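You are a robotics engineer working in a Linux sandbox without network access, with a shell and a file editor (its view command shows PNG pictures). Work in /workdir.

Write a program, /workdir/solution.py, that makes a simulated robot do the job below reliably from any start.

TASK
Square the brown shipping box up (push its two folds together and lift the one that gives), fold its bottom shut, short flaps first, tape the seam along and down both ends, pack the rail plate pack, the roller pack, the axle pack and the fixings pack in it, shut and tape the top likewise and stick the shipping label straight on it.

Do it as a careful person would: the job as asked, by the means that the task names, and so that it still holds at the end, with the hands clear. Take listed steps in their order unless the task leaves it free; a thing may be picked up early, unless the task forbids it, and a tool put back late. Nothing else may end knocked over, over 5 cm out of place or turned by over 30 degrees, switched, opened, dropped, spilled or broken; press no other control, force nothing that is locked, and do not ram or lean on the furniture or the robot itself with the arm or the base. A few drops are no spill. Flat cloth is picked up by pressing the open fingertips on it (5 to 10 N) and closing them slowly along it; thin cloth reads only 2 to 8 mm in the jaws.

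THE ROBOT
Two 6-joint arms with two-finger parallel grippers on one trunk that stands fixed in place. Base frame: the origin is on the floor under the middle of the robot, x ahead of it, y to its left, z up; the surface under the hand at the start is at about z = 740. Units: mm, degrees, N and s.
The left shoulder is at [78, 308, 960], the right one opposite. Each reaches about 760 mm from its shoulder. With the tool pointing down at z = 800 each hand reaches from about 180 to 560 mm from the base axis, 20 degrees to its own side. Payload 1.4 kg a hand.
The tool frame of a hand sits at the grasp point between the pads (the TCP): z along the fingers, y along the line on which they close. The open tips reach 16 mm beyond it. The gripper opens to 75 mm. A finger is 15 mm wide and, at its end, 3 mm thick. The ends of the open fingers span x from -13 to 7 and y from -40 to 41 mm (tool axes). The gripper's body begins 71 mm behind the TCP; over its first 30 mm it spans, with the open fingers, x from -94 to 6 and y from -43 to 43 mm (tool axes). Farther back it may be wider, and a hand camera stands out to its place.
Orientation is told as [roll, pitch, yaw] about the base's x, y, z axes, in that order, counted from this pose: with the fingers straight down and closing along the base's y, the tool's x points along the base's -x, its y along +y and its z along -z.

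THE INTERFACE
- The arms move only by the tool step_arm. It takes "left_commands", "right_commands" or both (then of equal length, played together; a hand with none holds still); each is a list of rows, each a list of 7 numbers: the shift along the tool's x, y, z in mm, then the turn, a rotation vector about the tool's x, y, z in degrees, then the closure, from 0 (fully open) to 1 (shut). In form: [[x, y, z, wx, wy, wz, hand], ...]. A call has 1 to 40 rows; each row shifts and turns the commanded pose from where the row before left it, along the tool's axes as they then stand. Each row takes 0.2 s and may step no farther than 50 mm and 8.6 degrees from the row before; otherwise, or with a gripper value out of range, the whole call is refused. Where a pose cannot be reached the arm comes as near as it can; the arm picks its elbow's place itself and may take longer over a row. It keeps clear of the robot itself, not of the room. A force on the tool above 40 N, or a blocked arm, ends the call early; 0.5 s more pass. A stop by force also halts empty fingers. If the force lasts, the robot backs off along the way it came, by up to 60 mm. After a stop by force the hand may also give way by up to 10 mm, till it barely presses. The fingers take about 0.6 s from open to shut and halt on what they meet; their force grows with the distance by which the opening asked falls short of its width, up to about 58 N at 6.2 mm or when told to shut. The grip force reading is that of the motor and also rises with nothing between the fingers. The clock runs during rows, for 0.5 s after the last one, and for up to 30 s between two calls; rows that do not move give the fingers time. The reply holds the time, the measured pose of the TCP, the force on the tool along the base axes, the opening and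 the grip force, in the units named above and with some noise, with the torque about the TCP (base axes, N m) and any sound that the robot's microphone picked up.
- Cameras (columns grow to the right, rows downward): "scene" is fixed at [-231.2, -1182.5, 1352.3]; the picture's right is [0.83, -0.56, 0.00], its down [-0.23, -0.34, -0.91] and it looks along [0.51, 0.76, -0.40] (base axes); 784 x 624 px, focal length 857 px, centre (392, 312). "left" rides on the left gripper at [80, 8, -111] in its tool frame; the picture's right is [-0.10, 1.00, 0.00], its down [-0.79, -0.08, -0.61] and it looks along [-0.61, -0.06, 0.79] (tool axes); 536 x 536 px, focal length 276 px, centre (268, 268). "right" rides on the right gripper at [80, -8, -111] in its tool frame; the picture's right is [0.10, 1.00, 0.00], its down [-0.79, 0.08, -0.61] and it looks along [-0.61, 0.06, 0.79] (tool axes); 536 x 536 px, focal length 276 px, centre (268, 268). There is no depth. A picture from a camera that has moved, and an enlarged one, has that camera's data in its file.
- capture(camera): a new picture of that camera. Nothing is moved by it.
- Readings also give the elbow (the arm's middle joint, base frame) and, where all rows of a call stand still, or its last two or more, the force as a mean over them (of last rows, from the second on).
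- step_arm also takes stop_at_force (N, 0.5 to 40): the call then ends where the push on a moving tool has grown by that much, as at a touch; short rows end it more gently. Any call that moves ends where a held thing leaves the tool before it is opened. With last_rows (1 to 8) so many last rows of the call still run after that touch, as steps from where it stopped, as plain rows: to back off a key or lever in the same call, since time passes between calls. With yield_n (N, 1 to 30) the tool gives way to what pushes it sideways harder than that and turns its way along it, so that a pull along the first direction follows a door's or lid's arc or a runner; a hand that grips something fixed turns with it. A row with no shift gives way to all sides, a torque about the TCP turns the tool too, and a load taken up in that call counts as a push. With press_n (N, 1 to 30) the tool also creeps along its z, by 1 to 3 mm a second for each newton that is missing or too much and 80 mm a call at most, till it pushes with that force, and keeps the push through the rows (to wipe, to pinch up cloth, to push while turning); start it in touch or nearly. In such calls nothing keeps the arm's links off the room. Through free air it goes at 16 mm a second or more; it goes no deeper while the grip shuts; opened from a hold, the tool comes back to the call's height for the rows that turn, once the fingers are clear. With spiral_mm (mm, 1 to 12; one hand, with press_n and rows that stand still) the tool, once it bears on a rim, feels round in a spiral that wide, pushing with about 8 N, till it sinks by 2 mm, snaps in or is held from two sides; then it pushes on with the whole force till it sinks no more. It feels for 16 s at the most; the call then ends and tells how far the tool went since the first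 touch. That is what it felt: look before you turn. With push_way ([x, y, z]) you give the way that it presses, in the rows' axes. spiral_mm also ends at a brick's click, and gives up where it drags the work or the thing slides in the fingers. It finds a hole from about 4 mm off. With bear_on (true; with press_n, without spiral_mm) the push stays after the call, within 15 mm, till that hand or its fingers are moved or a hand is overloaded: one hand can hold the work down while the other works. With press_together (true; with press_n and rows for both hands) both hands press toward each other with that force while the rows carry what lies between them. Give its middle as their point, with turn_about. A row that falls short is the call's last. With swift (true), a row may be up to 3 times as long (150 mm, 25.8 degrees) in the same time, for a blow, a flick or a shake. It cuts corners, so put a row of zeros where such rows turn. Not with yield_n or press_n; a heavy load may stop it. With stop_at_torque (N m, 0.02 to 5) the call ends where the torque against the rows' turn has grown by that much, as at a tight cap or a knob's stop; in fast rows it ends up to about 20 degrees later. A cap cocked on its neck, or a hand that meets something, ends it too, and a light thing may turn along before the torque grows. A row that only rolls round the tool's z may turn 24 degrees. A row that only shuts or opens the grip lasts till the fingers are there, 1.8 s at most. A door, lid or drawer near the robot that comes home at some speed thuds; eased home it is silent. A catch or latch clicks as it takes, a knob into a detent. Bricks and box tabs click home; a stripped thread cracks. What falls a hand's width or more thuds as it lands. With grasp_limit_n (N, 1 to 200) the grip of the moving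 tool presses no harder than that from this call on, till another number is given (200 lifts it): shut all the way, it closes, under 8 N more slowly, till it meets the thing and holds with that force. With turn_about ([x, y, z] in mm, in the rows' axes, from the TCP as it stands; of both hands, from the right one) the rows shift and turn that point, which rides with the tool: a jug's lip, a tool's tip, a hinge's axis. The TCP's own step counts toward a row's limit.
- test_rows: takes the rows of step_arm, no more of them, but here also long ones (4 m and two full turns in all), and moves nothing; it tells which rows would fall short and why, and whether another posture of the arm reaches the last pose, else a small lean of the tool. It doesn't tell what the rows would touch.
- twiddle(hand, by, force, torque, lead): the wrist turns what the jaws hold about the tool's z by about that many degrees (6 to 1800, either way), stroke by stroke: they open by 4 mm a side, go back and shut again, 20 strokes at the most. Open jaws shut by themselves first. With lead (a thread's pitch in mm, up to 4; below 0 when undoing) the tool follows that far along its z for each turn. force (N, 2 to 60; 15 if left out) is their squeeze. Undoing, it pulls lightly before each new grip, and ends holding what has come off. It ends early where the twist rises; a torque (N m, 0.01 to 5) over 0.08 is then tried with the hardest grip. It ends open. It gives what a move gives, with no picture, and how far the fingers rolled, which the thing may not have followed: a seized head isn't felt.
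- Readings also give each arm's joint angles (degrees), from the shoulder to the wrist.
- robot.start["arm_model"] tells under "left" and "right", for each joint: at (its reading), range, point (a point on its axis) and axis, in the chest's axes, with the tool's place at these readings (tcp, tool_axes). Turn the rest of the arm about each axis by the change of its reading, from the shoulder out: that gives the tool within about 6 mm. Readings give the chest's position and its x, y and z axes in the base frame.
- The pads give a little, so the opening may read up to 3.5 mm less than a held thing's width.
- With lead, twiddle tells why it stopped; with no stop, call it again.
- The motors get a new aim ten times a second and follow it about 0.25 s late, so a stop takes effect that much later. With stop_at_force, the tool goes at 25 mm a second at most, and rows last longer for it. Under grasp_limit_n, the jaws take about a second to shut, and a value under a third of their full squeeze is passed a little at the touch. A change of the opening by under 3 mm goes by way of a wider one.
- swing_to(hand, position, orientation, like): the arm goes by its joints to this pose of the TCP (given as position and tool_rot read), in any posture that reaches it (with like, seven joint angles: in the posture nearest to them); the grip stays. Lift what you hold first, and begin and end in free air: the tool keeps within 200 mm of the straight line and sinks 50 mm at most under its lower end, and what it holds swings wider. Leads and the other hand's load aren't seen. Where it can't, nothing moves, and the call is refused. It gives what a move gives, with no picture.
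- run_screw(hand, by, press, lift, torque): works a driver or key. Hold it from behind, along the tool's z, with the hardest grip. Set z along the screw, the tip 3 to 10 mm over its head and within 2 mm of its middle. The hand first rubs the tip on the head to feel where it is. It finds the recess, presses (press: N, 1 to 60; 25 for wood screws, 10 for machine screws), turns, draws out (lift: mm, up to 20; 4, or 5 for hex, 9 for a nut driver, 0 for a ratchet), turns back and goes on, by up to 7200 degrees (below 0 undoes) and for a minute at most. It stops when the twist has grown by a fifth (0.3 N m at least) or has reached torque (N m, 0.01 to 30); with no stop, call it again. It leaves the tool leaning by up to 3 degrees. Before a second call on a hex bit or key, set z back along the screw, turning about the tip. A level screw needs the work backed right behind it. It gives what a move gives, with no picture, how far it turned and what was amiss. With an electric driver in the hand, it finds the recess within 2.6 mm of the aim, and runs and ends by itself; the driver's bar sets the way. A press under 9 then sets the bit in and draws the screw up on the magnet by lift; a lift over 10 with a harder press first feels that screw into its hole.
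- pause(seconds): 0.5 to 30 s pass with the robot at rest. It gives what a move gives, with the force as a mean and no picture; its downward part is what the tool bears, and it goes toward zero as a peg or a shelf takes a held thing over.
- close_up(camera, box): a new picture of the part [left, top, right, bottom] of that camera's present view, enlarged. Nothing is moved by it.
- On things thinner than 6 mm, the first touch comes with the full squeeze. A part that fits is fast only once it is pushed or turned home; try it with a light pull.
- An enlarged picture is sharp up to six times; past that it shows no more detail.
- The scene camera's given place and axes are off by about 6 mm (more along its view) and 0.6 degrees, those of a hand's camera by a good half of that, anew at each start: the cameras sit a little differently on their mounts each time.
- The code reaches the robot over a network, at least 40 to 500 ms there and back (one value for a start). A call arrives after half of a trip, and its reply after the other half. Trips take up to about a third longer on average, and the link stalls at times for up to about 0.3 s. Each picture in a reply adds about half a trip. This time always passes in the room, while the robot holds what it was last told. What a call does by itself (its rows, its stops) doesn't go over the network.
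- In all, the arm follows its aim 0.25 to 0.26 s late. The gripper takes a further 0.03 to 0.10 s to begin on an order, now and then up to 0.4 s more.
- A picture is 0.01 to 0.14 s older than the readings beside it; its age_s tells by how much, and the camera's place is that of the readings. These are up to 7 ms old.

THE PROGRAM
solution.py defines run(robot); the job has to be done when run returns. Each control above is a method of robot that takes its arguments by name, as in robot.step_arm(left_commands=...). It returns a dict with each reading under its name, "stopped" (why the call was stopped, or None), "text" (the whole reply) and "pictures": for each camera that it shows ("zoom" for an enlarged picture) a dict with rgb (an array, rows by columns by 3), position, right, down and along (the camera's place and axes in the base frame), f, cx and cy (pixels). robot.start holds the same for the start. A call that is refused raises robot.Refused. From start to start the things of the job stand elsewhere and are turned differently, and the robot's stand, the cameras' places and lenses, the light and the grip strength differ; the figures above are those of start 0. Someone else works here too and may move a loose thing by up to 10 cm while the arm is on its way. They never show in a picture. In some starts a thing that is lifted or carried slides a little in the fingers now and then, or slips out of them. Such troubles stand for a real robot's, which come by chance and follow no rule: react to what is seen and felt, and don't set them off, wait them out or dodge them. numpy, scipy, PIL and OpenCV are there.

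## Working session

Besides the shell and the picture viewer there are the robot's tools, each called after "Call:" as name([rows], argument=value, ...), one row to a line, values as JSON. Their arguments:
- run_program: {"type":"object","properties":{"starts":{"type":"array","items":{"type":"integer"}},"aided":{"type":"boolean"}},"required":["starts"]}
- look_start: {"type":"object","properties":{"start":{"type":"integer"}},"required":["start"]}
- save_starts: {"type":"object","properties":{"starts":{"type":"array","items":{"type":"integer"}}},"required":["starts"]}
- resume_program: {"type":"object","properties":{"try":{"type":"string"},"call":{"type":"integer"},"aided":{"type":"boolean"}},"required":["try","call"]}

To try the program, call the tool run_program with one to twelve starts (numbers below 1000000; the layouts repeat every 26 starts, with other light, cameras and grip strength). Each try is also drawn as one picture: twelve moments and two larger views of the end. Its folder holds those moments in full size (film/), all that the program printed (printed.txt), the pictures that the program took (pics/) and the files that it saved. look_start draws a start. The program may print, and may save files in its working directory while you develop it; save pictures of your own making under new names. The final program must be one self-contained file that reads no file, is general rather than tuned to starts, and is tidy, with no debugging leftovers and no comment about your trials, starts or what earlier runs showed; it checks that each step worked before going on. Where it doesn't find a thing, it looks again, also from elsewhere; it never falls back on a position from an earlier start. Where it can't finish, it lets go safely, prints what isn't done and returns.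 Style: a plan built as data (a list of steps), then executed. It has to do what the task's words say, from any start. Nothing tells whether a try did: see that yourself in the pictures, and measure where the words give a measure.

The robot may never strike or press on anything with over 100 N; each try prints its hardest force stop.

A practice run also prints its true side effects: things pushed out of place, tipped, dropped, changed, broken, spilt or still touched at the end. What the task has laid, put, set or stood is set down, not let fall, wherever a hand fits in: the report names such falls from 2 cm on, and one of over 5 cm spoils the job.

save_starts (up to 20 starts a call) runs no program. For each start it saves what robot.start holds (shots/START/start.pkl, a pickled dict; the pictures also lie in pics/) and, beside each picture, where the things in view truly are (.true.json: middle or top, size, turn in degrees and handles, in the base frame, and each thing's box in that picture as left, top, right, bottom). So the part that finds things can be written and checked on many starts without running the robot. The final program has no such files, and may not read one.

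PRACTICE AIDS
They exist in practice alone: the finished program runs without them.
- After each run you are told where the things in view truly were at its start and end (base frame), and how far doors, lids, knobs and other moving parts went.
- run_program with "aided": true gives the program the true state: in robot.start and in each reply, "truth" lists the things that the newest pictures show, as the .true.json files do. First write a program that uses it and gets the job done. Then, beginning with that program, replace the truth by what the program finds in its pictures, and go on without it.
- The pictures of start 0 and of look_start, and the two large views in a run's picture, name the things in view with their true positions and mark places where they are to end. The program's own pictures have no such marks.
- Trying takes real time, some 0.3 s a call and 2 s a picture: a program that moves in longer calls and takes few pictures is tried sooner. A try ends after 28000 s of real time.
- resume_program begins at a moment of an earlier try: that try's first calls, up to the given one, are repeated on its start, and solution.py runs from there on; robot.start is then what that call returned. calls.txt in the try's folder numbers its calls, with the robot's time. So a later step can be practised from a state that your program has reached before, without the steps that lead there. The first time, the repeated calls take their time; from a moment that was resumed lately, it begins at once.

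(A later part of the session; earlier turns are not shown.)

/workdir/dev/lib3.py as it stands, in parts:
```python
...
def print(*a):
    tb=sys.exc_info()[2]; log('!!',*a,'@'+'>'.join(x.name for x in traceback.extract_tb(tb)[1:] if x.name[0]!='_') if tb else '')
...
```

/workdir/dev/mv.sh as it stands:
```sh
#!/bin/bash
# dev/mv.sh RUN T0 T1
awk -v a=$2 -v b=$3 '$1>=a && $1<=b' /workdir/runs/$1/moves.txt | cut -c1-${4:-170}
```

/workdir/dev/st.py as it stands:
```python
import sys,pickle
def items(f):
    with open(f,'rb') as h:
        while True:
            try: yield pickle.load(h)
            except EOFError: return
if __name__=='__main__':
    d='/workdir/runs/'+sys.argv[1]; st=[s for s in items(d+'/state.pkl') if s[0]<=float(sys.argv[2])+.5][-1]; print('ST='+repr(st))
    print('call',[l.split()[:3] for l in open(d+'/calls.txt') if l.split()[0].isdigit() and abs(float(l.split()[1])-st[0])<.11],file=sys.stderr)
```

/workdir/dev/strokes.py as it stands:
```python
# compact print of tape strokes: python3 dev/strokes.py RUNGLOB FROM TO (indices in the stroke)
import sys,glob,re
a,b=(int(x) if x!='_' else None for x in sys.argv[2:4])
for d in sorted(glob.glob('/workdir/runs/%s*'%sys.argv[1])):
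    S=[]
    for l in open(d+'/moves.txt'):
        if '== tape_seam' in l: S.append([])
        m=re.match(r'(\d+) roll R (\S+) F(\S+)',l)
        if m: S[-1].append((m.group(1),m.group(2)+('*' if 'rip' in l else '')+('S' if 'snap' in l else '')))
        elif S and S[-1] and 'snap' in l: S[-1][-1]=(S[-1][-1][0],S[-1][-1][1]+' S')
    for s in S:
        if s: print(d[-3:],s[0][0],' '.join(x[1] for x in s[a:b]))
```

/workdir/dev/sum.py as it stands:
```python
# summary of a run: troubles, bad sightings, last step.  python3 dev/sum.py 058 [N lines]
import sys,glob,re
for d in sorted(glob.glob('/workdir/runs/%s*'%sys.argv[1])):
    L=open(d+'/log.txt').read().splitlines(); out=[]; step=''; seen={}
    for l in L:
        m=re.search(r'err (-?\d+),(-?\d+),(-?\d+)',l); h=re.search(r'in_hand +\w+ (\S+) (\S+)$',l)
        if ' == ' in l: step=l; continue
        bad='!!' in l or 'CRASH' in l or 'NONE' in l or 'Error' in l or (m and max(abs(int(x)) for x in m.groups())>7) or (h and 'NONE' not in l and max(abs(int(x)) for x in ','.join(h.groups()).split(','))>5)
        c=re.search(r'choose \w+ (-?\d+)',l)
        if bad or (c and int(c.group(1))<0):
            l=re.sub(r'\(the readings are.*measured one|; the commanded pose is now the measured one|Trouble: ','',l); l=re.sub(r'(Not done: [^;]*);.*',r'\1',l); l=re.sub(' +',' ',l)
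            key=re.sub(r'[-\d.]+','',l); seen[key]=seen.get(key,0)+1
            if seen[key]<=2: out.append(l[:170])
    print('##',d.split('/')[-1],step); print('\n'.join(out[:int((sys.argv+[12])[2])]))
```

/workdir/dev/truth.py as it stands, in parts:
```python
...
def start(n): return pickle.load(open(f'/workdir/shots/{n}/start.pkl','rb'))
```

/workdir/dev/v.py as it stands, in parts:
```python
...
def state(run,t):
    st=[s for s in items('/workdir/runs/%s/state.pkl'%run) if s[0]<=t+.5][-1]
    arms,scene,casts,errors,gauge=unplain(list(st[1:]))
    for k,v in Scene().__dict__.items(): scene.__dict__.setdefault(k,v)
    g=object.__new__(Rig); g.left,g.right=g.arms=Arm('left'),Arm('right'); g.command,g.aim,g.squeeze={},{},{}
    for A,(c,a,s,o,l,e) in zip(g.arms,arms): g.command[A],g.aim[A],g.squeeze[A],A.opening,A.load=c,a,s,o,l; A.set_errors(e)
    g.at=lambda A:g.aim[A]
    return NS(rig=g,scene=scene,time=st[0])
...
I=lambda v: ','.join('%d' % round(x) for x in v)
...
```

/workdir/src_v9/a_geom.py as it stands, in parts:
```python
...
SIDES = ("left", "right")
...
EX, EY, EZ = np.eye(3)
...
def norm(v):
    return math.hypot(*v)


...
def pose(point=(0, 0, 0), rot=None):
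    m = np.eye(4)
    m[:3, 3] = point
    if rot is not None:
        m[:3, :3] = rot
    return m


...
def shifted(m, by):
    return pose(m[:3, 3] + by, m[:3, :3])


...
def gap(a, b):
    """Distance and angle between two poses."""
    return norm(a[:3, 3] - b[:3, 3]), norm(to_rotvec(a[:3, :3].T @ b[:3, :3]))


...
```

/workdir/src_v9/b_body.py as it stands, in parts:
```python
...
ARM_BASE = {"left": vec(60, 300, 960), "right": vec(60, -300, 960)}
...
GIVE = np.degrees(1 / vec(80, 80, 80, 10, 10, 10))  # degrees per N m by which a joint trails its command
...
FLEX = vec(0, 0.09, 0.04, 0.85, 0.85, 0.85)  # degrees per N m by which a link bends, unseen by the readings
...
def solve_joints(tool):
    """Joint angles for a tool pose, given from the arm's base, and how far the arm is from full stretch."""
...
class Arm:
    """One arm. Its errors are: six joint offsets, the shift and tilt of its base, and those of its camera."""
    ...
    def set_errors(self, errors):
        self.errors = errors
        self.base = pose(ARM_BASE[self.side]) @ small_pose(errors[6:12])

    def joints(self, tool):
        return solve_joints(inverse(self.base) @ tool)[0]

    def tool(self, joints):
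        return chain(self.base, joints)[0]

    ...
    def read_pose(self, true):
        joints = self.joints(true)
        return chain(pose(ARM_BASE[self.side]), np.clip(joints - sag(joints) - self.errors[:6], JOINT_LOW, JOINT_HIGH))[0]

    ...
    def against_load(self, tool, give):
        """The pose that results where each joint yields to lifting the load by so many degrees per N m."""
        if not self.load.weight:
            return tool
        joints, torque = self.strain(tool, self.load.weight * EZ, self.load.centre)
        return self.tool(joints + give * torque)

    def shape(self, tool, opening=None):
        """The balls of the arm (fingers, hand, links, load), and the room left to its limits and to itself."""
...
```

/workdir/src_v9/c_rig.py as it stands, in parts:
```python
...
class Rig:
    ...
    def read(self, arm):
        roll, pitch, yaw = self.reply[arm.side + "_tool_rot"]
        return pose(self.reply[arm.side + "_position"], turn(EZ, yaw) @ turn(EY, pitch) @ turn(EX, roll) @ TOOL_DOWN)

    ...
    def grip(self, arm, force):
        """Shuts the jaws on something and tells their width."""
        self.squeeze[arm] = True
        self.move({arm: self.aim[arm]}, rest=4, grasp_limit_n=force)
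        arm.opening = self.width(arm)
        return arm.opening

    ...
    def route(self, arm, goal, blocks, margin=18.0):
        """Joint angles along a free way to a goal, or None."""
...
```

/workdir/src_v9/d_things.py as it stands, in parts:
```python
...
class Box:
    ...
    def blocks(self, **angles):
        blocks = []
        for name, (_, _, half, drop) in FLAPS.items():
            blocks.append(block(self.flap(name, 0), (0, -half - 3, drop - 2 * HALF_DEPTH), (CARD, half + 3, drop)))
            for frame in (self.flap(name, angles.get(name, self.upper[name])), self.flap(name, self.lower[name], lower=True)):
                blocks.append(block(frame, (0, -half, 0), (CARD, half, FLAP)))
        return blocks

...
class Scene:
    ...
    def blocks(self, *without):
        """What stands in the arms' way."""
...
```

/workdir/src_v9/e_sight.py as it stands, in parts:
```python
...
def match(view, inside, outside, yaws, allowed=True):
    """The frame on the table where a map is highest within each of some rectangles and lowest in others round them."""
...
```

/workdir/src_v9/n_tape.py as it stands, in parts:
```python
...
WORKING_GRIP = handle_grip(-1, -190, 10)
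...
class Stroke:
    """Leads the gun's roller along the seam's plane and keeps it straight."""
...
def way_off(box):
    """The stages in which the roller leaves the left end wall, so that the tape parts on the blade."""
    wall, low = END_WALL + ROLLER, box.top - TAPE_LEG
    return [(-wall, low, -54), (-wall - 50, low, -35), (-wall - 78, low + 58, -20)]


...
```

```bash
cd /workdir && python3 dev/sum.py 069 14 | cut -c1-230; python3 dev/strokes.py 069 -10 _ | cut -c1-200
```

```text
## 069_start101 1456 == hands_clear (2302)
844 box 1 NONE q0.14/18.1 []
866 box 1 NONE q0.18/13.7 []
1464 !! The box is packed, taped and labelled. 
## 069_start116 1102 == hands_clear (1998)
155 !! the axle pack is no longer where it was @clear_work_place>set_pack_aside>take_pack
988 !! text right hand out of reach, approached as far as the arm can: row 10 (row 10: the arm would meet the other arm; short by 20.0 mm and 4.0 degrees)
988 !! a pose was out of reach @tape_seam>roll_tape_on>move
1108 !! The box is packed, taped and labelled. 
## 069_start76 1069 == hands_clear (1905)
470 !! text right hand out of reach, approached as far as the arm can: row 8 (row 8: the arm would meet the other arm; short by 13.0 mm and 3.0 degrees)
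470 !! a pose was out of reach @tape_seam>roll_tape_on>move
471 !! text left hand out of reach, approached as far as the arm can: row 1 (row 1: the arm would meet the other arm; short by 20.0 mm and 4.0 degrees)
471 !! a pose was out of reach @let_go>move
472 !! text left hand out of reach, approached as far as the arm can: row 1 (row 1: the arm would meet the other arm; short by 20.0 mm and 4.0 degrees)
472 !! a pose was out of reach @let_go>move
704 !! why [q-47,40,51,77,-10,49 spare11 ball39:48 vs 280,450,31 other71] [q-20,37,96,45,-2,32 spare43 ball17:-7 vs 2,82,42 other324]
704 !! there is no free way for the left arm @put_in_box>take_pack>travel
1074 !! The box is packed, taped and labelled. 
## 069_start77 1056 == hands_clear (1843)
635 box 1 NONE q0.22/2.9 []
827 box 2 NONE q0.32/4.0 []
1062 !! The box is packed, taped and labelled. 
## 069_start78 1216 == hands_clear (2067)
549 !! text right hand out of reach, approached as far as the arm can: row 8 (row 8: the arm would meet the other arm; short by 17.0 mm and 3.0 degrees)
549 !! a pose was out of reach @tape_seam>roll_tape_on>move
705 !! the roller pack is no longer where it was @put_in_box>take_pack
809 !! sound travel heard: thud
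809 !! stopped in row 20 (left hand): the held thing left the tool @put_in_box>travel>move
1222 !! The box is packed, taped and labelled. 
## 069_start79 501 == let_go (975)
492 !! text right hand out of reach, approached as far as the arm can: row 8 (row 8: the arm would meet the other arm; short by 21.0 mm and 4.0 degrees)
492 !! a pose was out of reach @tape_seam>roll_tape_on>move
500 !! text right hand out of reach, approached as far as the arm can: row 22 (row 22: joint 4 at its end (1 is at the shoulder); short by 11.0 mm and 2.0 degrees)
500 !! a pose was out of reach @let_go>lay_gun_down>travel>move
501 !! text right hand out of reach, approached as far as the arm can: row 1 (row 1: joint 4 at its end (1 is at the shoulder); short by 15.0 mm and 3.0 degrees)
501 !! a pose was out of reach @let_go>move
502 !! a pose was out of reach @let_go>move
502 !! Not done: tape the bottom
## 069_start81 1061 == hands_clear (1976)
237 box 2 NONE q0.00/30.0 []
257 box 2 T1 331,-23,-90 s-1 0,0,0,0 err -8,-3,0 q0.24/13.7 W87 b0/0/0/1 t1/0/0/0
449 box 2 T1 397,-136,-57 s0 90,90,90,90 err -8,-1,-1 q0.84/1.5 W87 b93/93/90/90 t0/0/0/0
1004 feeder 2 510,51,20 err -8,-4,0 q0.99/3.1
1067 !! The box is packed, taped and labelled. 
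## 069_start83 1238 == hands_clear (2179)
569 !! text right hand out of reach, approached as far as the arm can: row 8 (row 8: the arm would meet the other arm; short by 19.0 mm and 4.0 degrees)
569 !! a pose was out of reach @tape_seam>roll_tape_on>move
602 pack 3 NONE q0.04/14.7 ['fixings']
602 pack 3 NONE q0.04/14.7 ['fixings']
758 box 1 NONE q0.34/8.5 []
1245 !! The box is packed, taped and labelled. 
## 069_start84 1067 == hands_clear (1871)
630 box 1 NONE q0.23/12.5 []
1072 !! The box is packed, taped and labelled. 
## 069_start86 1001 == see_gun (1763)
260 box 2 T1 365,-30,-89 s-1 0,0,0,0 err 1,-9,-1 q0.01/22.8 W85 b0/0/0/0 t0/0/?/?
493 !! text right hand out of reach, approached as far as the arm can: row 8 (row 8: the arm would meet the other arm; short by 13.0 mm and 3.0 degrees)
493 !! a pose was out of reach @tape_seam>roll_tape_on>move
584 box 2 T2 382,-9,-86 s-1 0,0,0,0 err 17,11,5 q0.60/7.0 W87 b92/91/90/90 t0/0/1/0
598 box 2 T3 370,-10,-93 s-1 0,0,0,0 err 7,9,-1 q0.89/4.4 W87 b90/89/90/90 t0/0/1/0
632 box 1 NONE q0.20/3.6 []
648 box 1 NONE q0.26/3.3 []
711 box 1 T3 366,-27,-93 s-4 0,0,0,0 err 3,-8,0 q0.87/1.6 W87 b?/89/90/90 t0/0/1/0
739 box 1 T3 366,-27,-93 s-4 0,0,0,0 err 3,-8,-1 q0.95/1.6 W87 b?/89/?/90 t0/0/1/0
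753 box 1 T3 366,-28,-93 s-4 0,0,0,0 err 2,-8,-1 q0.98/1.4 W87 b?/89/?/90 t0/-1/1/0
782 !! a short flap has not gone down far enough @fold_short_flaps
824 !! a short flap has not gone down far enough @fold_short_flaps
1001 !! Not done: fold the top's short flaps
## 069_start97 1152 == hands_clear (2074)
1159 !! The box is packed, taped and labelled. 
## 069_start98 1097 == hands_clear (1968)
162 in_hand axle 1,0,8 0,-26,0
162 !! the axle pack has turned in the fingers @clear_work_place>set_pack_aside>check_pack_in_hand
435 !! the near flap does not fold @fold_long_flap>push_long_flap
1103 !! The box is packed, taped and labelled. 
101 627 -36,-4,195* -69,-4,196* -101,-2,196* -122,1,196* -142,1,179 -136,2,169 -137,-1,165 -132,-2,166* -133,-3,154 -132,-2,139* S
101 1250 -34,-5,112* -67,-5,113* -101,-1,113* -137,3,103* -148,1,95 -137,0,87 -138,-3,82 -133,-6,81* -133,-4,71 -133,-3,56* S
116 475 -39,-7,196* -70,-5,197* -101,-2,197* -123,-1,197* -144,1,181 -139,2,170 -138,1,168 -131,-2,167* -131,-3,154 -131,-3,136* S
116 945 -33,-6,115* -68,-5,116* -103,-1,115* -142,6,107* -152,2,98 -141,0,86 -140,0,83 -136,-4,81* -136,-2,73 -136,-2,55*
t76 425 -39,-5,195* -71,-5,196* -102,-2,196* -139,4,186* -148,-2,179 -140,1,171 -137,0,165 -133,-3,165* -132,-3,156 -132,-1,138*
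t76 928 -36,-5,113* -68,-5,114* -104,-2,113* -143,3,95* -149,2,97 -140,0,86 -137,0,83 -134,-4,81* -134,-2,74 -134,-2,55* S
t77 456 -37,-6,196* -70,-3,197* -102,-1,198* -143,3,178* -146,2,178 -137,0,170 -137,0,166 -130,-5,165* -129,-2,155 -129,-3,140* S
t77 904 -35,-5,114* -68,-3,116* -104,0,116* -150,4,93 -152,1,97 -139,-1,89 -138,-1,82 -132,-5,81* -132,-1,73 -132,-2,55* S
t78 504 -38,-7,196* -70,-3,197* -102,-3,197* -122,0,197* -144,2,181 -137,3,171 -137,1,168 -133,-4,162* -133,-3,155 -132,-3,139*
t78 1058 -34,-4,112* -66,-3,114* -102,-2,114* -144,5,98* -149,2,98 -138,0,87 -137,-1,83 -133,-4,79* -133,-3,73 -133,-2,55* S
t79 451 -39,-6,195* -71,-5,196* -105,-1,196* -144,0,180* -150,-1,177 -143,1,170 -138,-3,164 -133,-6,163* -133,-2,156 -133,-3,141* S
t81 451 -36,-6,195* -67,-5,196* -100,-4,196* -121,-2,196* -141,0,182 -136,2,169 -138,0,167 -132,-4,163* -133,-4,155 -132,-3,138* S
t81 906 -37,-6,112* -67,-6,114* -102,-3,114* -124,-2,113* -147,1,100 -140,0,84 -140,0,84 -136,-4,81* -135,-4,69 -135,-4,56* S
t83 521 -38,-6,198* -69,-3,199* -101,-1,199* -122,-2,199* -142,1,183 -138,4,170 -138,1,167 -133,-1,166* -133,-2,153 -133,-1,139*
t83 1082 -37,-4,116* -69,-4,117* -104,-2,116* -126,1,115* -147,1,100 -140,2,86 -139,1,85 -135,-3,80* -135,-3,70 -135,-1,55* S
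t84 461 -39,-6,196* -70,-3,197* -100,-3,197* -121,-1,197* -142,0,180 -137,2,169 -136,0,167 -129,-5,166* -129,-4,154 -129,-3,138* S
t84 928 -35,-5,113* -69,-5,115* -101,-1,115* -123,0,114* -144,-1,97 -138,1,84 -138,0,84 -134,-2,81* -134,-2,70 -133,-3,56* S
t86 451 -35,-6,198* -67,-5,199* -98,-4,198* -119,-2,198* -143,3,186 -139,3,169 -139,3,168 -135,-2,163* -134,-2,155 -134,-1,139*
t97 472 -40,-5,195* -70,-5,196* -100,-3,197* -121,-2,197* -141,0,183 -139,5,170 -138,2,166 -130,-6,164* -130,-4,156 -129,-2,137* S
t97 1005 -36,-5,112* -66,-5,113* -97,-3,113* -122,-1,113* -143,-1,98 -138,3,85 -138,1,82 -134,-3,80* -134,-3,72 -135,-3,55* S
t98 530 -39,-6,196* -70,-5,197* -101,-3,197* -123,-2,197* -143,-1,181 -138,1,169 -137,0,167 -129,-7,165* -129,-5,155 -129,-4,138* S
t98 962 -38,-6,111* -69,-4,113* -103,-4,114* -124,-2,113* -143,-1,98 -138,1,84 -138,1,84 -133,-5,79* -133,-5,71 -133,-3,55* S
```

```bash
cd /workdir; cat src/n_tape.py
```

```text
# ---------------------------------------------------------------- taping
# Upright, the gun can be worked only with the hand's camera toward its nose; so that the hand can take it that way round,
# it is first turned on the table with the other grip.

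ROLLER, TAPE_LEG = 12.0, 49.0


def handle_grip(side, at, tilt):
    return pose((at, 36, 0), tool_axes((sin(tilt), 0, -cos(tilt)), side * EY))


WORKING_GRIP = handle_grip(-1, -190, 10)


def gun_load(grip):
    return Load("gun", grip, 4.5, (-115, 45, 0), GUN_BALLS)


def handle_up(gun):
    """The frame in which grips are given, for a gun that lies any way up."""
    return max((gun @ pose(36 * EY, turn(EX, angle)) @ pose(-36 * EY) for angle in (0, 90, 180)), key=lambda frame: frame[2, 2])


def expect_gun(job):
    scene, last = job.scene, job.scene.gun
    gun = fit_on_table([job.eyes.shoot(job.rig.right)], "gun", GUN_RED[not face_up(last):], [last], scene.blocks("gun", "table"))
    scene.gun = see_gun(job, roam=False) if gun is None else gun
    if strayed(last, scene.gun, 20, 8):
        raise Trouble("the tape gun is no longer where it was")


def grip_handle(job, grip, force=200):
    rig, scene, right = job.rig, job.scene, job.rig.right
    rig.travel(right, handle_up(scene.gun) @ grip @ pose(-70 * EZ), scene.blocks(), 70)
    expect_gun(job)
    tool = handle_up(scene.gun) @ grip
    rig.move({right: rig.settle(right, tool @ pose(-45 * EZ)) @ tool}, rest=1)
    if not 14 < rig.grip(right, force) < 38:
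        raise Trouble("the fingers have missed the tape gun's handle")


def release_handle(job, tool):
    job.rig.jaws(job.rig.right, 70)
    job.rig.move({job.rig.right: tool @ pose(-80 * EZ)}, rest=1)
    see_gun(job)


def sliding_grip(job, *goals):
    """The grip that suits the gun where it lies and at some goals, and its room."""
    blocks, found = job.scene.blocks("gun"), []
    stages = [(handle_up(gun), pose(-back * EZ)) for back in (0, 75) for gun in (job.scene.gun, *goals)]
    for side, tilts in ((1, (-20, 25, 44)), (-1, (-35, 0, 30))):
        numbers, room = best_posture(job.rig.right, lambda *grip: [(gun @ handle_grip(side, *grip) @ back, blocks) for gun, back in stages],
                                     [(-265, -200, -190 if side > 0 else -225), tilts], 70, tries=50)
        found.append((handle_grip(side, *numbers), room))
    return max(found, key=lambda way: way[1])


def swing_handle_in(job):
    """Pushes the gun round by its handle or its nose, as far as the shut fingertips reach, so that the handle comes toward the robot."""
    rig, scene, right = job.rig, job.scene, job.rig.right
    pivot, blocks = apply(scene.gun, (-120, 52, 0)), scene.blocks()
    away = wrap(heading(scene.gun[:3, 0]) - heading(pivot - ARM_BASE["right"]))

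    def pushing(gun, up, *lean):
        tip = apply(gun, point) + up * EZ
        return tip_at(tip, turn(EZ, heading(tip - ARM_BASE["right"])) @ pointing(*lean))

    for most, point in itertools.product((50, 30, 12), ((-255, 36, 0), (-4, 3, 0))):
        guns = [pose(pivot, turn(EZ, -np.sign(away) * angle)) @ shifted(scene.gun, -pivot) for angle in np.linspace(-20, min(most, abs(away)), 7)]
        stages = [(guns[-1], 0, scene.blocks("gun") + [(guns[-1] @ pose(level(HUB)), vec(46, 46, 25))]), (guns[0], 0, blocks), (guns[0], 70, blocks)]
        lean, room = best_posture(right, lambda *lean: [(pushing(gun, up, *lean), near) for gun, up, near in stages],
                                  [(-10, 25, 65), (-25, 0, 25), (-25, 90, 205)], tries=50)
        if room > 0:
            break
    else:
        raise Trouble("the tape gun is out of reach")
    rig.travel(right, pushing(guns[0], 70, *lean), blocks, 0)
    scene.gun = guns[-1]
    rig.move({right: [pushing(gun, -6, *lean) for gun in (*guns, guns[-2])] + [pushing(guns[-2], 70, *lean)]}, speed=50, rest=1)
    rig.travel(right, lookout(right), scene.blocks())
    see_gun(job, [job.eyes.shoot(arm) for arm in (None, right)])


def slide_gun(job, goal):
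    """Slides and turns the gun on the table."""
    rig, scene, right = job.rig, job.scene, job.rig.right
    for _ in range(5):
        if sliding_grip(job)[1] > -4:
            break
        swing_handle_in(job)
    grip, room = sliding_grip(job, goal)
    if room < -8:
        raise Trouble("the tape gun is out of reach")
    grip_handle(job, grip)
    scene.gun, tool = goal, handle_up(goal) @ grip
    rig.move({right: tool}, rest=2)
    rig.settle(right, tool)
    release_handle(job, tool)


def room_for_gun(scene, gun):
    return clearances(moved_balls(gun, GUN_BALLS), scene.blocks("gun", "table")).min() - 20


def turn_gun_over(job, lane):
    """Lifts the gun by the very end of its handle, so loosely that it swings down, and lays it down the other way up."""
    rig, scene, right = job.rig, job.scene, job.rig.right
    grip = handle_grip(-1, -270, 0)
    grip_handle(job, grip, 12)
    tool, scene.gun = handle_up(scene.gun) @ grip, lane @ flat_pose(582, 13, GUN_HEIGHT, 10)

    def lifting(share):
        return pose(tool[:3, 3] + share * (270 * EZ + 70 * tool[:3, 0]), turn(lane[:3, 1], -15 * share ** 3) @ tool[:3, :3])

    def laying(angle, up=0):
        held = apply(scene.gun @ pose(rot=turn(EY, angle)), grip[:3, 3]) + (up - 20 * (1 - cos(angle))) * EZ
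        return pose(held, (scene.gun @ handle_grip(1, 0, 0.6 * angle))[:3, :3])

    rig.move({right: [lifting(share) for share in (0.4, 0.7, 1)]}, rest=3)
    rig.move({right: laying(85, 45)}, rest=2)
    rig.move({right: [laying(angle) for angle in range(80, -1, -10)]}, rest=1)
    release_handle(job, laying(0))


def right_gun(job):
    """Lays a gun that has fallen back on its plate; there is a free lane for that, out from the arm's base."""
    scene = job.scene
    if face_up(scene.gun):
        return
    lane = first_with_room([flat_pose(*ARM_BASE["right"][:2], TABLE, yaw) for yaw in (-30, -36, -42)],
                           lambda lane: room_for_gun(scene, lane @ flat_pose(585, 107, GUN_HEIGHT, 65) @ GUN_OVER))
    if scene.gun[2, 2] > -0.5:
        slide_gun(job, lane @ pose(420 * EX, turn(EX, 40)) @ pose(25 * EY) @ GUN_ON_EDGE)
    if scene.gun[2, 2] < -0.5:
        slide_gun(job, lane @ flat_pose(585, 107, GUN_HEIGHT, 65) @ GUN_OVER)
    if scene.gun[2, 2] < -0.5:
        turn_gun_over(job, lane)
    if scene.gun[2, 2] < 0.9:
        raise Trouble("the tape gun does not lie on its plate")


def room_to_take(job, gun):
    tool, blocks = gun @ WORKING_GRIP, job.scene.blocks("gun")
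    return posture_room(job.rig.right, [(stage, blocks) for stage in (tool, tool @ pose(-70 * EZ), shifted(tool, 90 * EZ))], 70)


def take_gun(job):
    rig, scene, right = job.rig, job.scene, job.rig.right
    right_gun(job)
    if room_to_take(job, scene.gun) < 4:
        places = sorted(itertools.product(range(365, 486, 20), range(-595, -454, 20), (30, 40, 50, 60)), key=lambda place: norm(vec(*place) - (425, -535, 40)))
        slide_gun(job, first_with_room([flat_pose(x, y, TABLE + GUN_HEIGHT, yaw) @ pose(-WORKING_GRIP[:3, 3]) for x, y, yaw in places if x > scene.front_edge + 30],
                                       lambda gun: room_for_gun(scene, gun), lambda gun: room_to_take(job, gun) - 6))
    grip_handle(job, WORKING_GRIP)
    right.load = gun_load(WORKING_GRIP)
    rig.move({right: shifted(scene.gun @ WORKING_GRIP, 90 * EZ)}, rest=1)


def check_gun_in_hand(job):
    right = job.rig.right
    grip = find_in_hand(job.eyes.shoot(right), "gun", GUN_RED, right.load.grip)
    if grip is None:
        raise Trouble("the tape gun has slipped")
    right.load = gun_load(grip)
    if strayed(grip, WORKING_GRIP, 25, 8):
        raise Trouble("the tape gun has turned in the fingers")


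def lay_gun_down(job):
    rig, scene, right = job.rig, job.scene, job.rig.right
    tool = scene.gun @ pose(right.load.grip[:3, 3], WORKING_GRIP[:3, :3])
    rig.travel(right, shifted(tool, (70 + 3 * gap(right.load.grip, WORKING_GRIP)[1]) * EZ), scene.blocks("gun"))
    rig.move({right: tool}, speed=60, rest=1)
    right.load = Load()
    rig.move({right: tool}, rest=2)
    rig.jaws(right, 70)
    rig.move({right: tool @ pose(-80 * EZ)}, rest=1)
    see_gun(job)


def roller_pose(along, height, tilt):
    """The upright gun's pose in the box's frame."""
    nose, blade = -EZ * cos(tilt) - EX * sin(tilt), EX * cos(tilt) - EZ * sin(tilt)
    return pose((along, 0, height), np.column_stack([nose, blade, np.cross(nose, blade)]))


class Stroke:
    """Leads the gun's roller along the seam's plane and keeps it straight."""

    def __init__(self, job):
        self.rig, self.scene, self.trim = job.rig, job.scene, np.zeros(4)

    def tool(self, along, height, tilt):
        axes = from_rotvec(self.trim[1:]) @ roller_pose(along, height, tilt)[:3, :3]
        return self.scene.box.frame @ pose((along, self.trim[0], height), axes) @ self.rig.right.load.grip

    def roll(self, *stages, also=()):
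        """Each stage is a place along the box, a height, a tilt, and the force along the box and upward; tells where the roller is."""
        right, frame, path = self.rig.right, self.scene.box.frame, []
        gun = inverse(right.load.grip)
        for along, height, tilt, push, lift in stages:
            path.append(right.pressing(self.tool(along, height, tilt), frame[:3, :3] @ (push, 0, lift), gun[:3, 3]))
        self.rig.move({right: path, **dict(also)}, speed=50, spin=20, rest=1)
        asked, got = (inverse(frame) @ tool @ gun for tool in (self.tool(*stages[-1][:3]), self.rig.at(right)))
        askew = to_rotvec(from_rotvec(-self.trim[1:]) @ asked[:3, :3] @ got[:3, :3].T)
        self.trim = np.clip(self.trim * (0.6, 0.85, 0.85, 0.85) + 0.6 * vec(-got[1, 3], *askew), -10, 10)
        return got[:3, 3]


def hold_seam(job):
    """The open left fingers press both long flaps down."""
    rig, box, left = job.rig, job.scene.box, job.rig.left

    def over(height, along, lean):
        return box.frame @ tip_at((along, 0, box.top + height), pointing(lean, 0, -90))

    manner = choose(left, lambda *manner: [(over(75, *manner), job.scene.blocks("gun", "box"))], [(-75, -60, -55), (24, 28, 45)], 70, tries=30)
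    rig.travel(left, over(75, *manner), job.scene.blocks("gun"), 70)
    trim = rig.settle(left, over(75, *manner))
    rig.move({left: trim @ over(42, *manner)})
    left.opening = 44
    rig.move({left: left.pressing(trim @ over(0, *manner), -15 * EZ)}, rest=2)
    box.upper.update(far=90.0, near=90.0)


def gun_tilt(along):
    return ramp(-along, (-130, -15, 125), (10, 5, -54))


def way_off(box):
    """The stages in which the roller leaves the left end wall, so that the tape parts on the blade."""
    wall, low = END_WALL + ROLLER, box.top - TAPE_LEG
    return [(-wall, low, -54), (-wall - 50, low, -35), (-wall - 78, low + 58, -20)]


def pinning_pose(box, height, along, across, *lean):
    return box.frame @ touching(vec(along, across, box.top + height), EZ, pointing(*lean))


def plan_pinning(job, box, tries):
    """Where and how the left hand can hold the box down beside the seam while the gun passes, and its room."""
    stages = [(along, box.top + ROLLER, gun_tilt(along)) for along in (25, -20, -70, -115, -145)] + way_off(box)
    guns = [box.frame @ roller_pose(*stage) for stage in stages]
    swept = np.vstack([balls for gun in guns for balls in (job.rig.right.shape(gun @ WORKING_GRIP, 20)[0], moved_balls(gun, GUN_BALLS))])
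    blocks = job.scene.blocks("box", "gun") + box.blocks(far=90, near=90)
    return best_posture(job.rig.left, lambda *pin: [(pinning_pose(box, height, *pin), blocks, swept) for height in (0, 25)],
                        [(-50, -25, 40), (50, 64, 76), (0, 30, 50), (-48, -30, 0), (-120, -30, 120)], tries=tries)


def roll_tape_on(job):
    """Rolls the tape up the right end wall, along the seam and down the left end wall, and cuts it there."""
    rig, scene, box = job.rig, job.scene, job.scene.box
    left, right = rig.arms
    stroke, blocks = Stroke(job), scene.blocks("box", "gun") + box.blocks(far=90, near=90)
    wall, top, low = END_WALL + ROLLER, box.top + ROLLER, box.top - TAPE_LEG
    pin, room = plan_pinning(job, box, 200)
    if room < -12:
        raise Trouble("the left hand has no room to hold the box")

    def pinning(height):
        return pinning_pose(box, height, *pin)

    hold_seam(job)
    rig.travel(right, stroke.tool(wall + 45, low + 10, 10), blocks)
    check_gun_in_hand(job)
    box = expect_box(job)
    stroke.roll((wall + 15, low, 10, 0, 0))
    check_gun_in_hand(job)
    stroke.roll((wall + 10, low, 10, 0, 0))
    stroke.roll((wall, low, 10, -5, 0))
    job.manages(check_gun_in_hand)
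    felt = stroke.roll((wall, top - 40, 10, -5, 0))[0]
    for height in (-17, *range(-5, 40, 6)):
        if stroke.roll((wall, top + height, 10, -5, 0))[0] < felt - 6:
            break
    else:
        raise Trouble("the roller does not climb the box's edge")
    if stroke.roll((108, top, 10, 0, 0), (108, top, 10, 0, -7))[2] < top - 8:
        raise Trouble("the roller has missed the top of the box")
    for along in (85, 55, 25):
        stroke.roll((along, top, gun_tilt(along), 0, -7))
    rig.move({left: [rig.at(left), shifted(rig.at(left), 30 * EZ)]})
    rig.travel(left, pinning(25), blocks, 0)
    rig.move({left: [pinning(0), left.pressing(pinning(0), -12 * EZ)]}, speed=70)
    job.manages(check_gun_in_hand)
    for along in (-10, -45, -80, -110, -128):
        stroke.roll((along, top, gun_tilt(along), 0, -7))
    for along in (-140, -148, -156, -164):
        if stroke.roll((along, top - 8, -54, 0, -3))[2] < top - 9:
            break
    else:
        raise Trouble("the roller does not get over the box's far end")
    bracing = {left: left.pressing(pinning(0), -16 * EZ - 3.5 * box.frame[:3, 0])}
    too_high = 0.0
    for down, push in ((22, 0), (22, 0), (24, 4.5), (36, 4.5), (TAPE_LEG + 2, 4.5)):
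        too_high += stroke.roll((-wall, box.top - down - too_high, -54, push, -push / 4), also=bracing if push else ())[2] - box.top + down
        if too_high > 30:
            raise Trouble("the roller does not go down the box's far end")
    rig.move({right: [stroke.tool(*stage) for stage in way_off(box)], left: left.pressing(pinning(0), -12 * EZ)})
    rig.move({left: [pinning(0), pinning(25)]})


def taped(pictures, box):
    """Whether pictures show a strip that differs from the card on both its sides, along both halves of the seam and down both ends."""
    stretches = [(box.frame, [(u * end, 0, box.top + 2) for u in range(10, 115, 8)]) for end in (1, -1)]
    stretches += [(box.flap(side, 0), [(CARD + 1, 0, -down) for down in range(4, 30, 3)]) for side in SIDES]

    def shows(picture, frame, line):
        points = apply(frame, [np.add(line, v * EY) for v in (-45, -11, 11, 45)])
        seen = picture.sees(points.reshape(-1, 3), box.blocks(far=90, near=90)).reshape(4, -1).all(axis=0)
        shades = np.log(sample(picture.rgb, picture.project(points)[0]) + 5)
        differs = np.linalg.norm(shades[1:3] - shades[::3].mean(axis=0), axis=2).min(axis=0) > 0.08
        return np.mean(seen & differs) > 0.65

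    return all(any(shows(picture, *stretch) for picture in pictures) for stretch in stretches)


def seam_is_taped(job):
    box = job.scene.box
    pictures = [peer(job, arm, apply(box.frame, (90 * arm.outward, 0, box.top)), arm.outward * box.frame[:3, 0] + 0.8 * EZ) for arm in job.rig.arms]
    box = see_box(job, pictures + [job.eyes.shoot()])
    return any(taped(pictures + more, box) for more in views(job, []))


def tape_seam(job):
    upper = job.scene.box.upper
    if min(upper["far"], upper["near"]) > 80 and seam_is_taped(job):
        return
    for name in LONG_POSTURES:
        if upper[name] < 35:
            fold_long_flap(job, name)
    take_gun(job)
    roll_tape_on(job)
    lay_gun_down(job)
    if not seam_is_taped(job):
        raise Trouble("the tape does not run along the whole seam and down both ends")


def set_box_askew(job):
    """Puts the box where, and turned so that, one hand can work along its seam while the other holds it."""
    scene, box = job.scene, job.scene.box
    ends = [roller_pose(END_WALL + 60, box.top - TAPE_LEG, 10), *(roller_pose(*stage) for stage in way_off(box)[1:])]
    gun, blocks = np.vstack([moved_balls(end, GUN_BALLS) for end in ends]), scene.blocks("box", "table", "gun")
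    carry_box(job, first_with_room(box_places(scene, (380, -150, -57), range(-45, 31, 15), (0, -5, -10, 4)),
                                   lambda place: clearances(moved_balls(place, gun), blocks).min() - 10,
                                   lambda place: posture_room(job.rig.right, [(place @ end @ WORKING_GRIP, blocks) for end in ends], 20) + 5,
                                   lambda place: carry_stages(scene, box, place, False)[1] - 6,
                                   lambda place: plan_pinning(job, box.moved(place), 50)[1] + 4,
                                   lambda place: plan_carry(job, box, place, False)[2]))
```

```bash
cd /workdir && dev/mv.sh 069_start79 484 503 220; dev/mv.sh 069_start76 462 490 200; grep -h " pin " runs/069*/log.txt
```

```text
484 roll R -150,-1,177 F1,-1,-5 
486 roll R -143,1,170 F2,0,-3 
487 roll R -138,-3,164 F0,1,-4 
488 roll R -133,-6,163 F-5,0,-4 L -58,72,190 F0,-1,11 | b93/92/90/90 heard: rip
489 roll R -133,-2,156 F-5,-1,-3 L -58,72,190 F2,0,11 
490 roll R -133,-3,141 F-5,0,-3 L -58,72,190 F1,-1,12  heard: rip
492 roll_tape R -195,2,151 F0,-1,-4 L -57,71,191 F-1,0,11 
492 !! text right hand out of reach, approached as far as the arm can: row 8 (row 8: the arm would meet the other arm; short by 21.0 mm and 4.0 degrees)
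492 !! Trouble: a pose was out of reach @tape_seam>roll_tape_on>move
492 == let_go (960)
494 let_go L -55,70,196 F-1,-1,1 R -190,1,138 F0,0,-4 
500 travel R 181,-228,428 F-1,1,-2  heard: snap
500 !! text right hand out of reach, approached as far as the arm can: row 22 (row 22: joint 4 at its end (1 is at the shoulder); short by 11.0 mm and 2.0 degrees)
500 !! Trouble: a pose was out of reach @let_go>lay_gun_down>travel>move
500 == let_go (973)
501 let_go L -55,69,196 F0,0,1 R 179,-226,426 F0,-1,-6 
501 !! text right hand out of reach, approached as far as the arm can: row 1 (row 1: joint 4 at its end (1 is at the shoulder); short by 15.0 mm and 3.0 degrees)
501 !! Trouble: a pose was out of reach @let_go>move
501 == let_go (975)
502 let_go L -54,70,197 F4,2,1 R 179,-226,426 F0,0,-5 
502 !! text right hand out of reach, approached as far as the arm can: row 1 (row 1: joint 4 at its end (1 is at the shoulder); short by 14.0 mm and 3.0 degrees)
502 !! Trouble: a pose was out of reach @let_go>move
502 !! Not done: tape the bottom; turn the box over; put the rail plate pack in; see that the rail plate pack lies right; put the roller pack in; see that the roller pack lies right; put the axle pack in; see that the ax
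462 roll R -148,-2,179 F1,0,-3 
463 roll R -140,1,171 F-1,0,-4 
464 roll R -137,0,165 F-1,1,-4 
466 roll R -133,-3,165 F-6,1,-4 L -54,64,190 F2,0,10  heard: rip
467 roll R -132,-3,156 F-5,0,-3 L -54,64,190 F1,1,11 
468 roll R -132,-1,138 F-5,-1,-3 L -54,64,190 F2,-1,11  heard: rip
470 roll_tape R -195,4,158 F0,-1,-6 L -54,64,190 F-1,0,13 
470 !! text right hand out of reach, approached as far as the arm can: row 8 (row 8: the arm would meet the other arm; short by 13.0 mm and 3.0 degrees)
470 !! Trouble: a pose was out of reach @tape_seam>roll_tape_on>move
470 == let_go (898)
471 let_go L -54,64,190 F0,0,13 R -194,5,158 F1,-1,-2 
471 !! text left hand out of reach, approached as far as the arm can: row 1 (row 1: the arm would meet the other arm; short by 20.0 mm and 4.0 degrees)
471 !! Trouble: a pose was out of reach @let_go>move
471 == let_go (900)
472 let_go L -54,64,190 F0,0,12 R -195,5,157 F0,0,-2 
472 !! text left hand out of reach, approached as far as the arm can: row 1 (row 1: the arm would meet the other arm; short by 20.0 mm and 4.0 degrees)
472 !! Trouble: a pose was out of reach @let_go>move
472 == let_go (901)
474 let_go L -52,63,192 F-2,-1,6 R -192,6,153 F1,0,-4 
605   pin 5 -50,73,36,-22,43
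1229   pin 27 -50,76,50,-34,-90
456   pin 13 -49,74,47,-31,28
928   pin 22 -50,76,50,-32,-85
407   pin 4 -50,64,38,-26,43
911   pin 27 -47,74,50,-36,-91
437   pin 2 -50,70,39,-23,43
886   pin 27 -47,74,50,-36,-91
484   pin 14 -50,75,50,-27,-94
1039   pin 27 -50,76,50,-33,-87
432   pin 10 -50,76,50,-24,-80
432   pin 12 -50,76,39,-24,42
890   pin 27 -48,74,49,-35,-87
500   pin 14 -50,76,50,-26,-88
1063   pin 27 -50,76,50,-34,-90
443   pin 9 -50,69,50,-32,28
911   pin 25 -50,76,50,-33,-86
433   pin 14 -50,76,50,-27,-89
452   pin 15 -50,72,50,-28,-88
986   pin 22 -50,76,50,-34,-83
511   pin 17 -50,76,50,-27,-89
945   pin 27 -49,73,48,-35,-87
```

```bash
cd /workdir && cat > tmp/t3.py <<'EOF'
exec(open('dev/v.py').read())
import re
Z={s:Arm(s) for s in SIDES}
for a in Z.values(): a.set_errors(np.zeros(18))
for d in sorted(glob.glob('runs/069_start*')):
    run=os.path.basename(d); L=open(d+'/moves.txt').read().splitlines()
    for i,l in enumerate(L):
        if re.match(r'\d+ roll_tape R',l):
            bad='meet the other' in L[i+1]; t=float(L[i-1].split()[0])
            job=state(run,t); g=job.rig; st=Stroke(job); box=job.scene.box; out=[]
            j2=state(run,float(l.split()[0])-0.0); lb=Z['left'].shape(j2.rig.command[j2.rig.left],0)[0]
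            for dv in (0,-35):
              for s in way_off(box)[1:]:
                T=shifted(st.tool(*s),dv*box.frame[:3,1]); c=g.right.read_pose(g.right.against_load(T,GIVE+FLEX)); rb,sp=Z['right'].shape(c,20)
                D=np.linalg.norm(lb[:,None,:3]-rb[:,:3],axis=2)-lb[:,3:]-rb[:,3]; k=np.unravel_index(D.argmin(),D.shape)
                out.append('%d(%d,%d)s%d'%(D.min(),*k,sp))
            print(run[9:],int(t),'BAD' if bad else 'ok ',*out)
EOF
python3 tmp/t3.py
```

```text
101 682 ok  34(35,16)s33 44(32,0)s40 59(35,16)s28 73(33,2)s36
101 1301 ok  49(35,16)s27 49(35,23)s34 73(36,16)s22 77(35,10)s29
116 518 ok  56(35,16)s34 62(32,2)s42 77(35,16)s29 91(32,2)s37
116 986 BAD 48(35,16)s26 35(35,23)s34 66(36,16)s22 61(35,23)s29
76 468 BAD 34(35,16)s33 42(32,0)s40 57(35,16)s29 73(32,2)s36
76 967 ok  53(35,16)s27 49(32,2)s35 77(36,16)s22 80(35,16)s30
77 501 ok  33(35,16)s31 49(33,2)s39 56(35,16)s27 73(33,2)s34
77 945 ok  58(35,16)s26 60(35,23)s34 83(36,16)s21 87(35,10)s29
78 546 BAD 44(35,16)s34 32(32,2)s42 64(35,16)s29 63(32,2)s37
78 1101 ok  58(35,16)s27 43(32,2)s34 77(36,16)s22 76(35,16)s29
79 490 BAD 33(35,16)s33 28(32,2)s40 54(35,16)s29 59(32,2)s36
81 494 ok  41(35,16)s32 52(32,0)s39 65(35,16)s27 82(33,2)s34
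81 945 ok  55(35,16)s26 53(32,2)s34 79(36,16)s21 83(35,16)s28
83 567 BAD 40(35,16)s33 29(32,2)s41 61(35,16)s29 62(32,2)s36
83 1126 ok  56(36,16)s26 47(32,2)s34 75(36,16)s22 75(35,16)s29
84 504 ok  43(35,16)s36 52(32,0)s44 63(35,16)s32 78(33,2)s39
84 968 ok  42(35,16)s29 34(32,2)s38 66(35,16)s25 67(35,23)s33
86 491 BAD 42(35,16)s35 32(32,2)s43 60(35,16)s30 61(32,2)s38
97 516 ok  44(35,16)s38 40(32,2)s46 67(35,16)s33 72(32,2)s42
97 1049 ok  37(35,16)s30 43(32,2)s38 65(35,16)s26 71(35,10)s33
98 569 ok  41(35,16)s34 33(32,2)s42 63(35,16)s29 65(32,2)s38
98 1001 ok  48(35,16)s30 44(32,2)s37 74(36,16)s25 77(35,10)s32
```

```bash
cd /workdir && cat > tmp/t3.py <<'EOF'
exec(open('dev/v.py').read())
run='069_start79'
for t in (494,500,501):
    job=state(run,t); g=job.rig; R=g.right
    print(t,job.time,'aim',I(R.joints(g.aim[R])-R.errors[:6]),'cmd',I(solve_joints(shifted(g.command[R],-ARM_BASE['right']))[0]),I(g.command[R][:3,3]))
job=state(run,494); g=job.rig; R=g.right; s=job.scene
tool=s.gun@pose(R.load.grip[:3,3],WORKING_GRIP[:3,:3]); goal=shifted(tool,(70+3*gap(R.load.grip,WORKING_GRIP)[1])*EZ)
way=g.route(R,goal,s.blocks('gun'))
for q in way[::4]:
    T=R.tool(q); c=R.read_pose(R.against_load(T,GIVE+FLEX)); print(I(q-R.errors[:6]),I(solve_joints(shifted(c,-ARM_BASE['right']))[0]),I(T[:3,3]),round(R.shape(T)[1]))
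print(pickle.load(open('shots/0/start.pkl','rb'))['arm_model']['right'])
EOF
python3 tmp/t3.py; grep -h "at its end" runs/0[56]*/log.txt | cut -c1-200 | head
```

```text
494 494.1 aim 81,2,119,-19,-51,-27 cmd 81,0,118,-24,-52,-29 268,93,1115
500 499.8 aim 12,-53,113,2,-62,-25 cmd 12,-54,111,-3,-59,-24 211,-424,1348
501 500.8 aim 27,-54,119,-27,-71,-47 cmd 27,-54,118,-30,-67,-47 210,-409,1353
81,2,119,-19,-51,-27 81,0,118,-24,-52,-29 263,91,1074 37
83,-8,121,-11,-60,-19 83,-9,120,-15,-62,-20 253,42,1102 28
84,-14,121,-2,-67,-9 84,-16,120,-6,-69,-11 248,3,1123 21
81,-15,114,11,-65,4 81,-16,113,7,-67,3 255,0,1137 23
75,-17,111,16,-63,8 75,-19,110,12,-65,8 279,-29,1160 25
66,-22,111,14,-63,4 66,-24,110,10,-64,3 312,-84,1189 25
57,-28,112,12,-63,-1 57,-29,110,7,-64,-1 332,-146,1217 25
48,-33,112,10,-63,-6 48,-34,110,5,-63,-6 338,-211,1243 25
39,-38,112,8,-63,-10 39,-39,111,3,-62,-11 328,-275,1266 25
30,-43,112,6,-63,-15 30,-44,111,1,-61,-15 303,-334,1287 25
21,-48,113,4,-62,-20 21,-49,111,-1,-60,-20 265,-385,1304 26
12,-53,113,2,-62,-25 12,-54,111,-3,-59,-24 216,-425,1319 26
4,-48,108,-2,-61,-18 4,-48,106,-8,-58,-18 220,-441,1347 27
-4,-39,101,-6,-59,-9 -4,-39,99,-12,-56,-7 247,-458,1379 29
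-11,-29,94,-10,-57,1 -11,-30,92,-17,-55,3 273,-485,1407 31
-19,-20,87,-14,-56,11 -19,-21,85,-22,-53,13 296,-521,1430 32
-10,-20,91,-5,-51,11 -10,-21,89,-13,-49,13 361,-479,1379 37
-1,-20,95,4,-47,11 -1,-21,93,-4,-46,12 407,-422,1322 41
8,-19,99,13,-42,10 8,-21,97,6,-42,11 431,-356,1260 46
3,-13,95,23,-34,21 3,-14,94,16,-35,22 459,-358,1206 54
-6,-3,90,34,-25,35 -6,-5,88,28,-26,37 479,-391,1149 53
-15,6,84,45,-16,50 -15,4,83,40,-16,51 482,-428,1094 43
-24,15,78,56,-8,64 -24,13,77,52,-5,66 472,-464,1045 32
-33,24,73,66,1,78 -33,22,72,64,5,79 452,-499,1003 22
-42,33,67,77,10,93 -42,31,66,76,15,93 426,-532,969 11
-42,35,76,66,10,93 -42,33,75,66,15,93 431,-537,916 22
-42,37,85,55,10,93 -42,35,84,55,15,93 430,-535,864 25
{'at': [13.85, 10.5, 0.0, 98.6, 71.09, 89.82, 13.88], 'range': [[-148.0, 173.0], [-88.0, 118.0], [0.0, 0.0], [2.0, 175.0], [-88.0, 88.0], [2.0, 178.0], [-118.0, 118.0]], 'point': [[60.0, -300.0, -40.9], [79.4, -295.2, 0.0], [79.4, -295.2, 0.0], [126.1, -283.7, 259.6], [369.9, -223.5, 236.1], [408.1, -214.2, 162.0], [369.6, -223.5, 126.8]], 'axis': [[0.0, 0.0, 1.0], [-0.2394, 0.9709, 0.0], [0.0, 0.0, 0.0], [-0.2394, 0.9709, 0.0], [-0.2394, 0.9709, 0.0], [-0.9709, -0.2394, 0.0033], [-0.004, 0.0023, -1.0]], 'slides': [False, False, False, False, False, False, False], 'tcp': [325.1, -223.2, -4.0], 'tool_axes': [[-1.0, 0.0004, 0.004], [0.0004, 1.0, 0.0023], [-0.004, 0.0023, -1.0]]}
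1171 !! text left hand out of reach, approached as far as the arm can: row 9 (row 9: joint 4 at its end (1 is at the shoulder); short by 11.0 mm and 1.0 degrees)
252 !! text right hand out of reach, approached as far as the arm can: row 17 (row 17: joint 4 at its end (1 is at the shoulder); short by 7.0 mm and 0.0 degrees)
817 !! text left hand out of reach, approached as far as the arm can: row 11 (row 11: joint 4 at its end (1 is at the shoulder); short by 13.0 mm and 1.0 degrees)
500 !! text right hand out of reach, approached as far as the arm can: row 22 (row 22: joint 4 at its end (1 is at the shoulder); short by 11.0 mm and 2.0 degrees)
501 !! text right hand out of reach, approached as far as the arm can: row 1 (row 1: joint 4 at its end (1 is at the shoulder); short by 15.0 mm and 3.0 degrees)
502 !! text right hand out of reach, approached as far as the arm can: row 1 (row 1: joint 4 at its end (1 is at the shoulder); short by 14.0 mm and 3.0 degrees)
```

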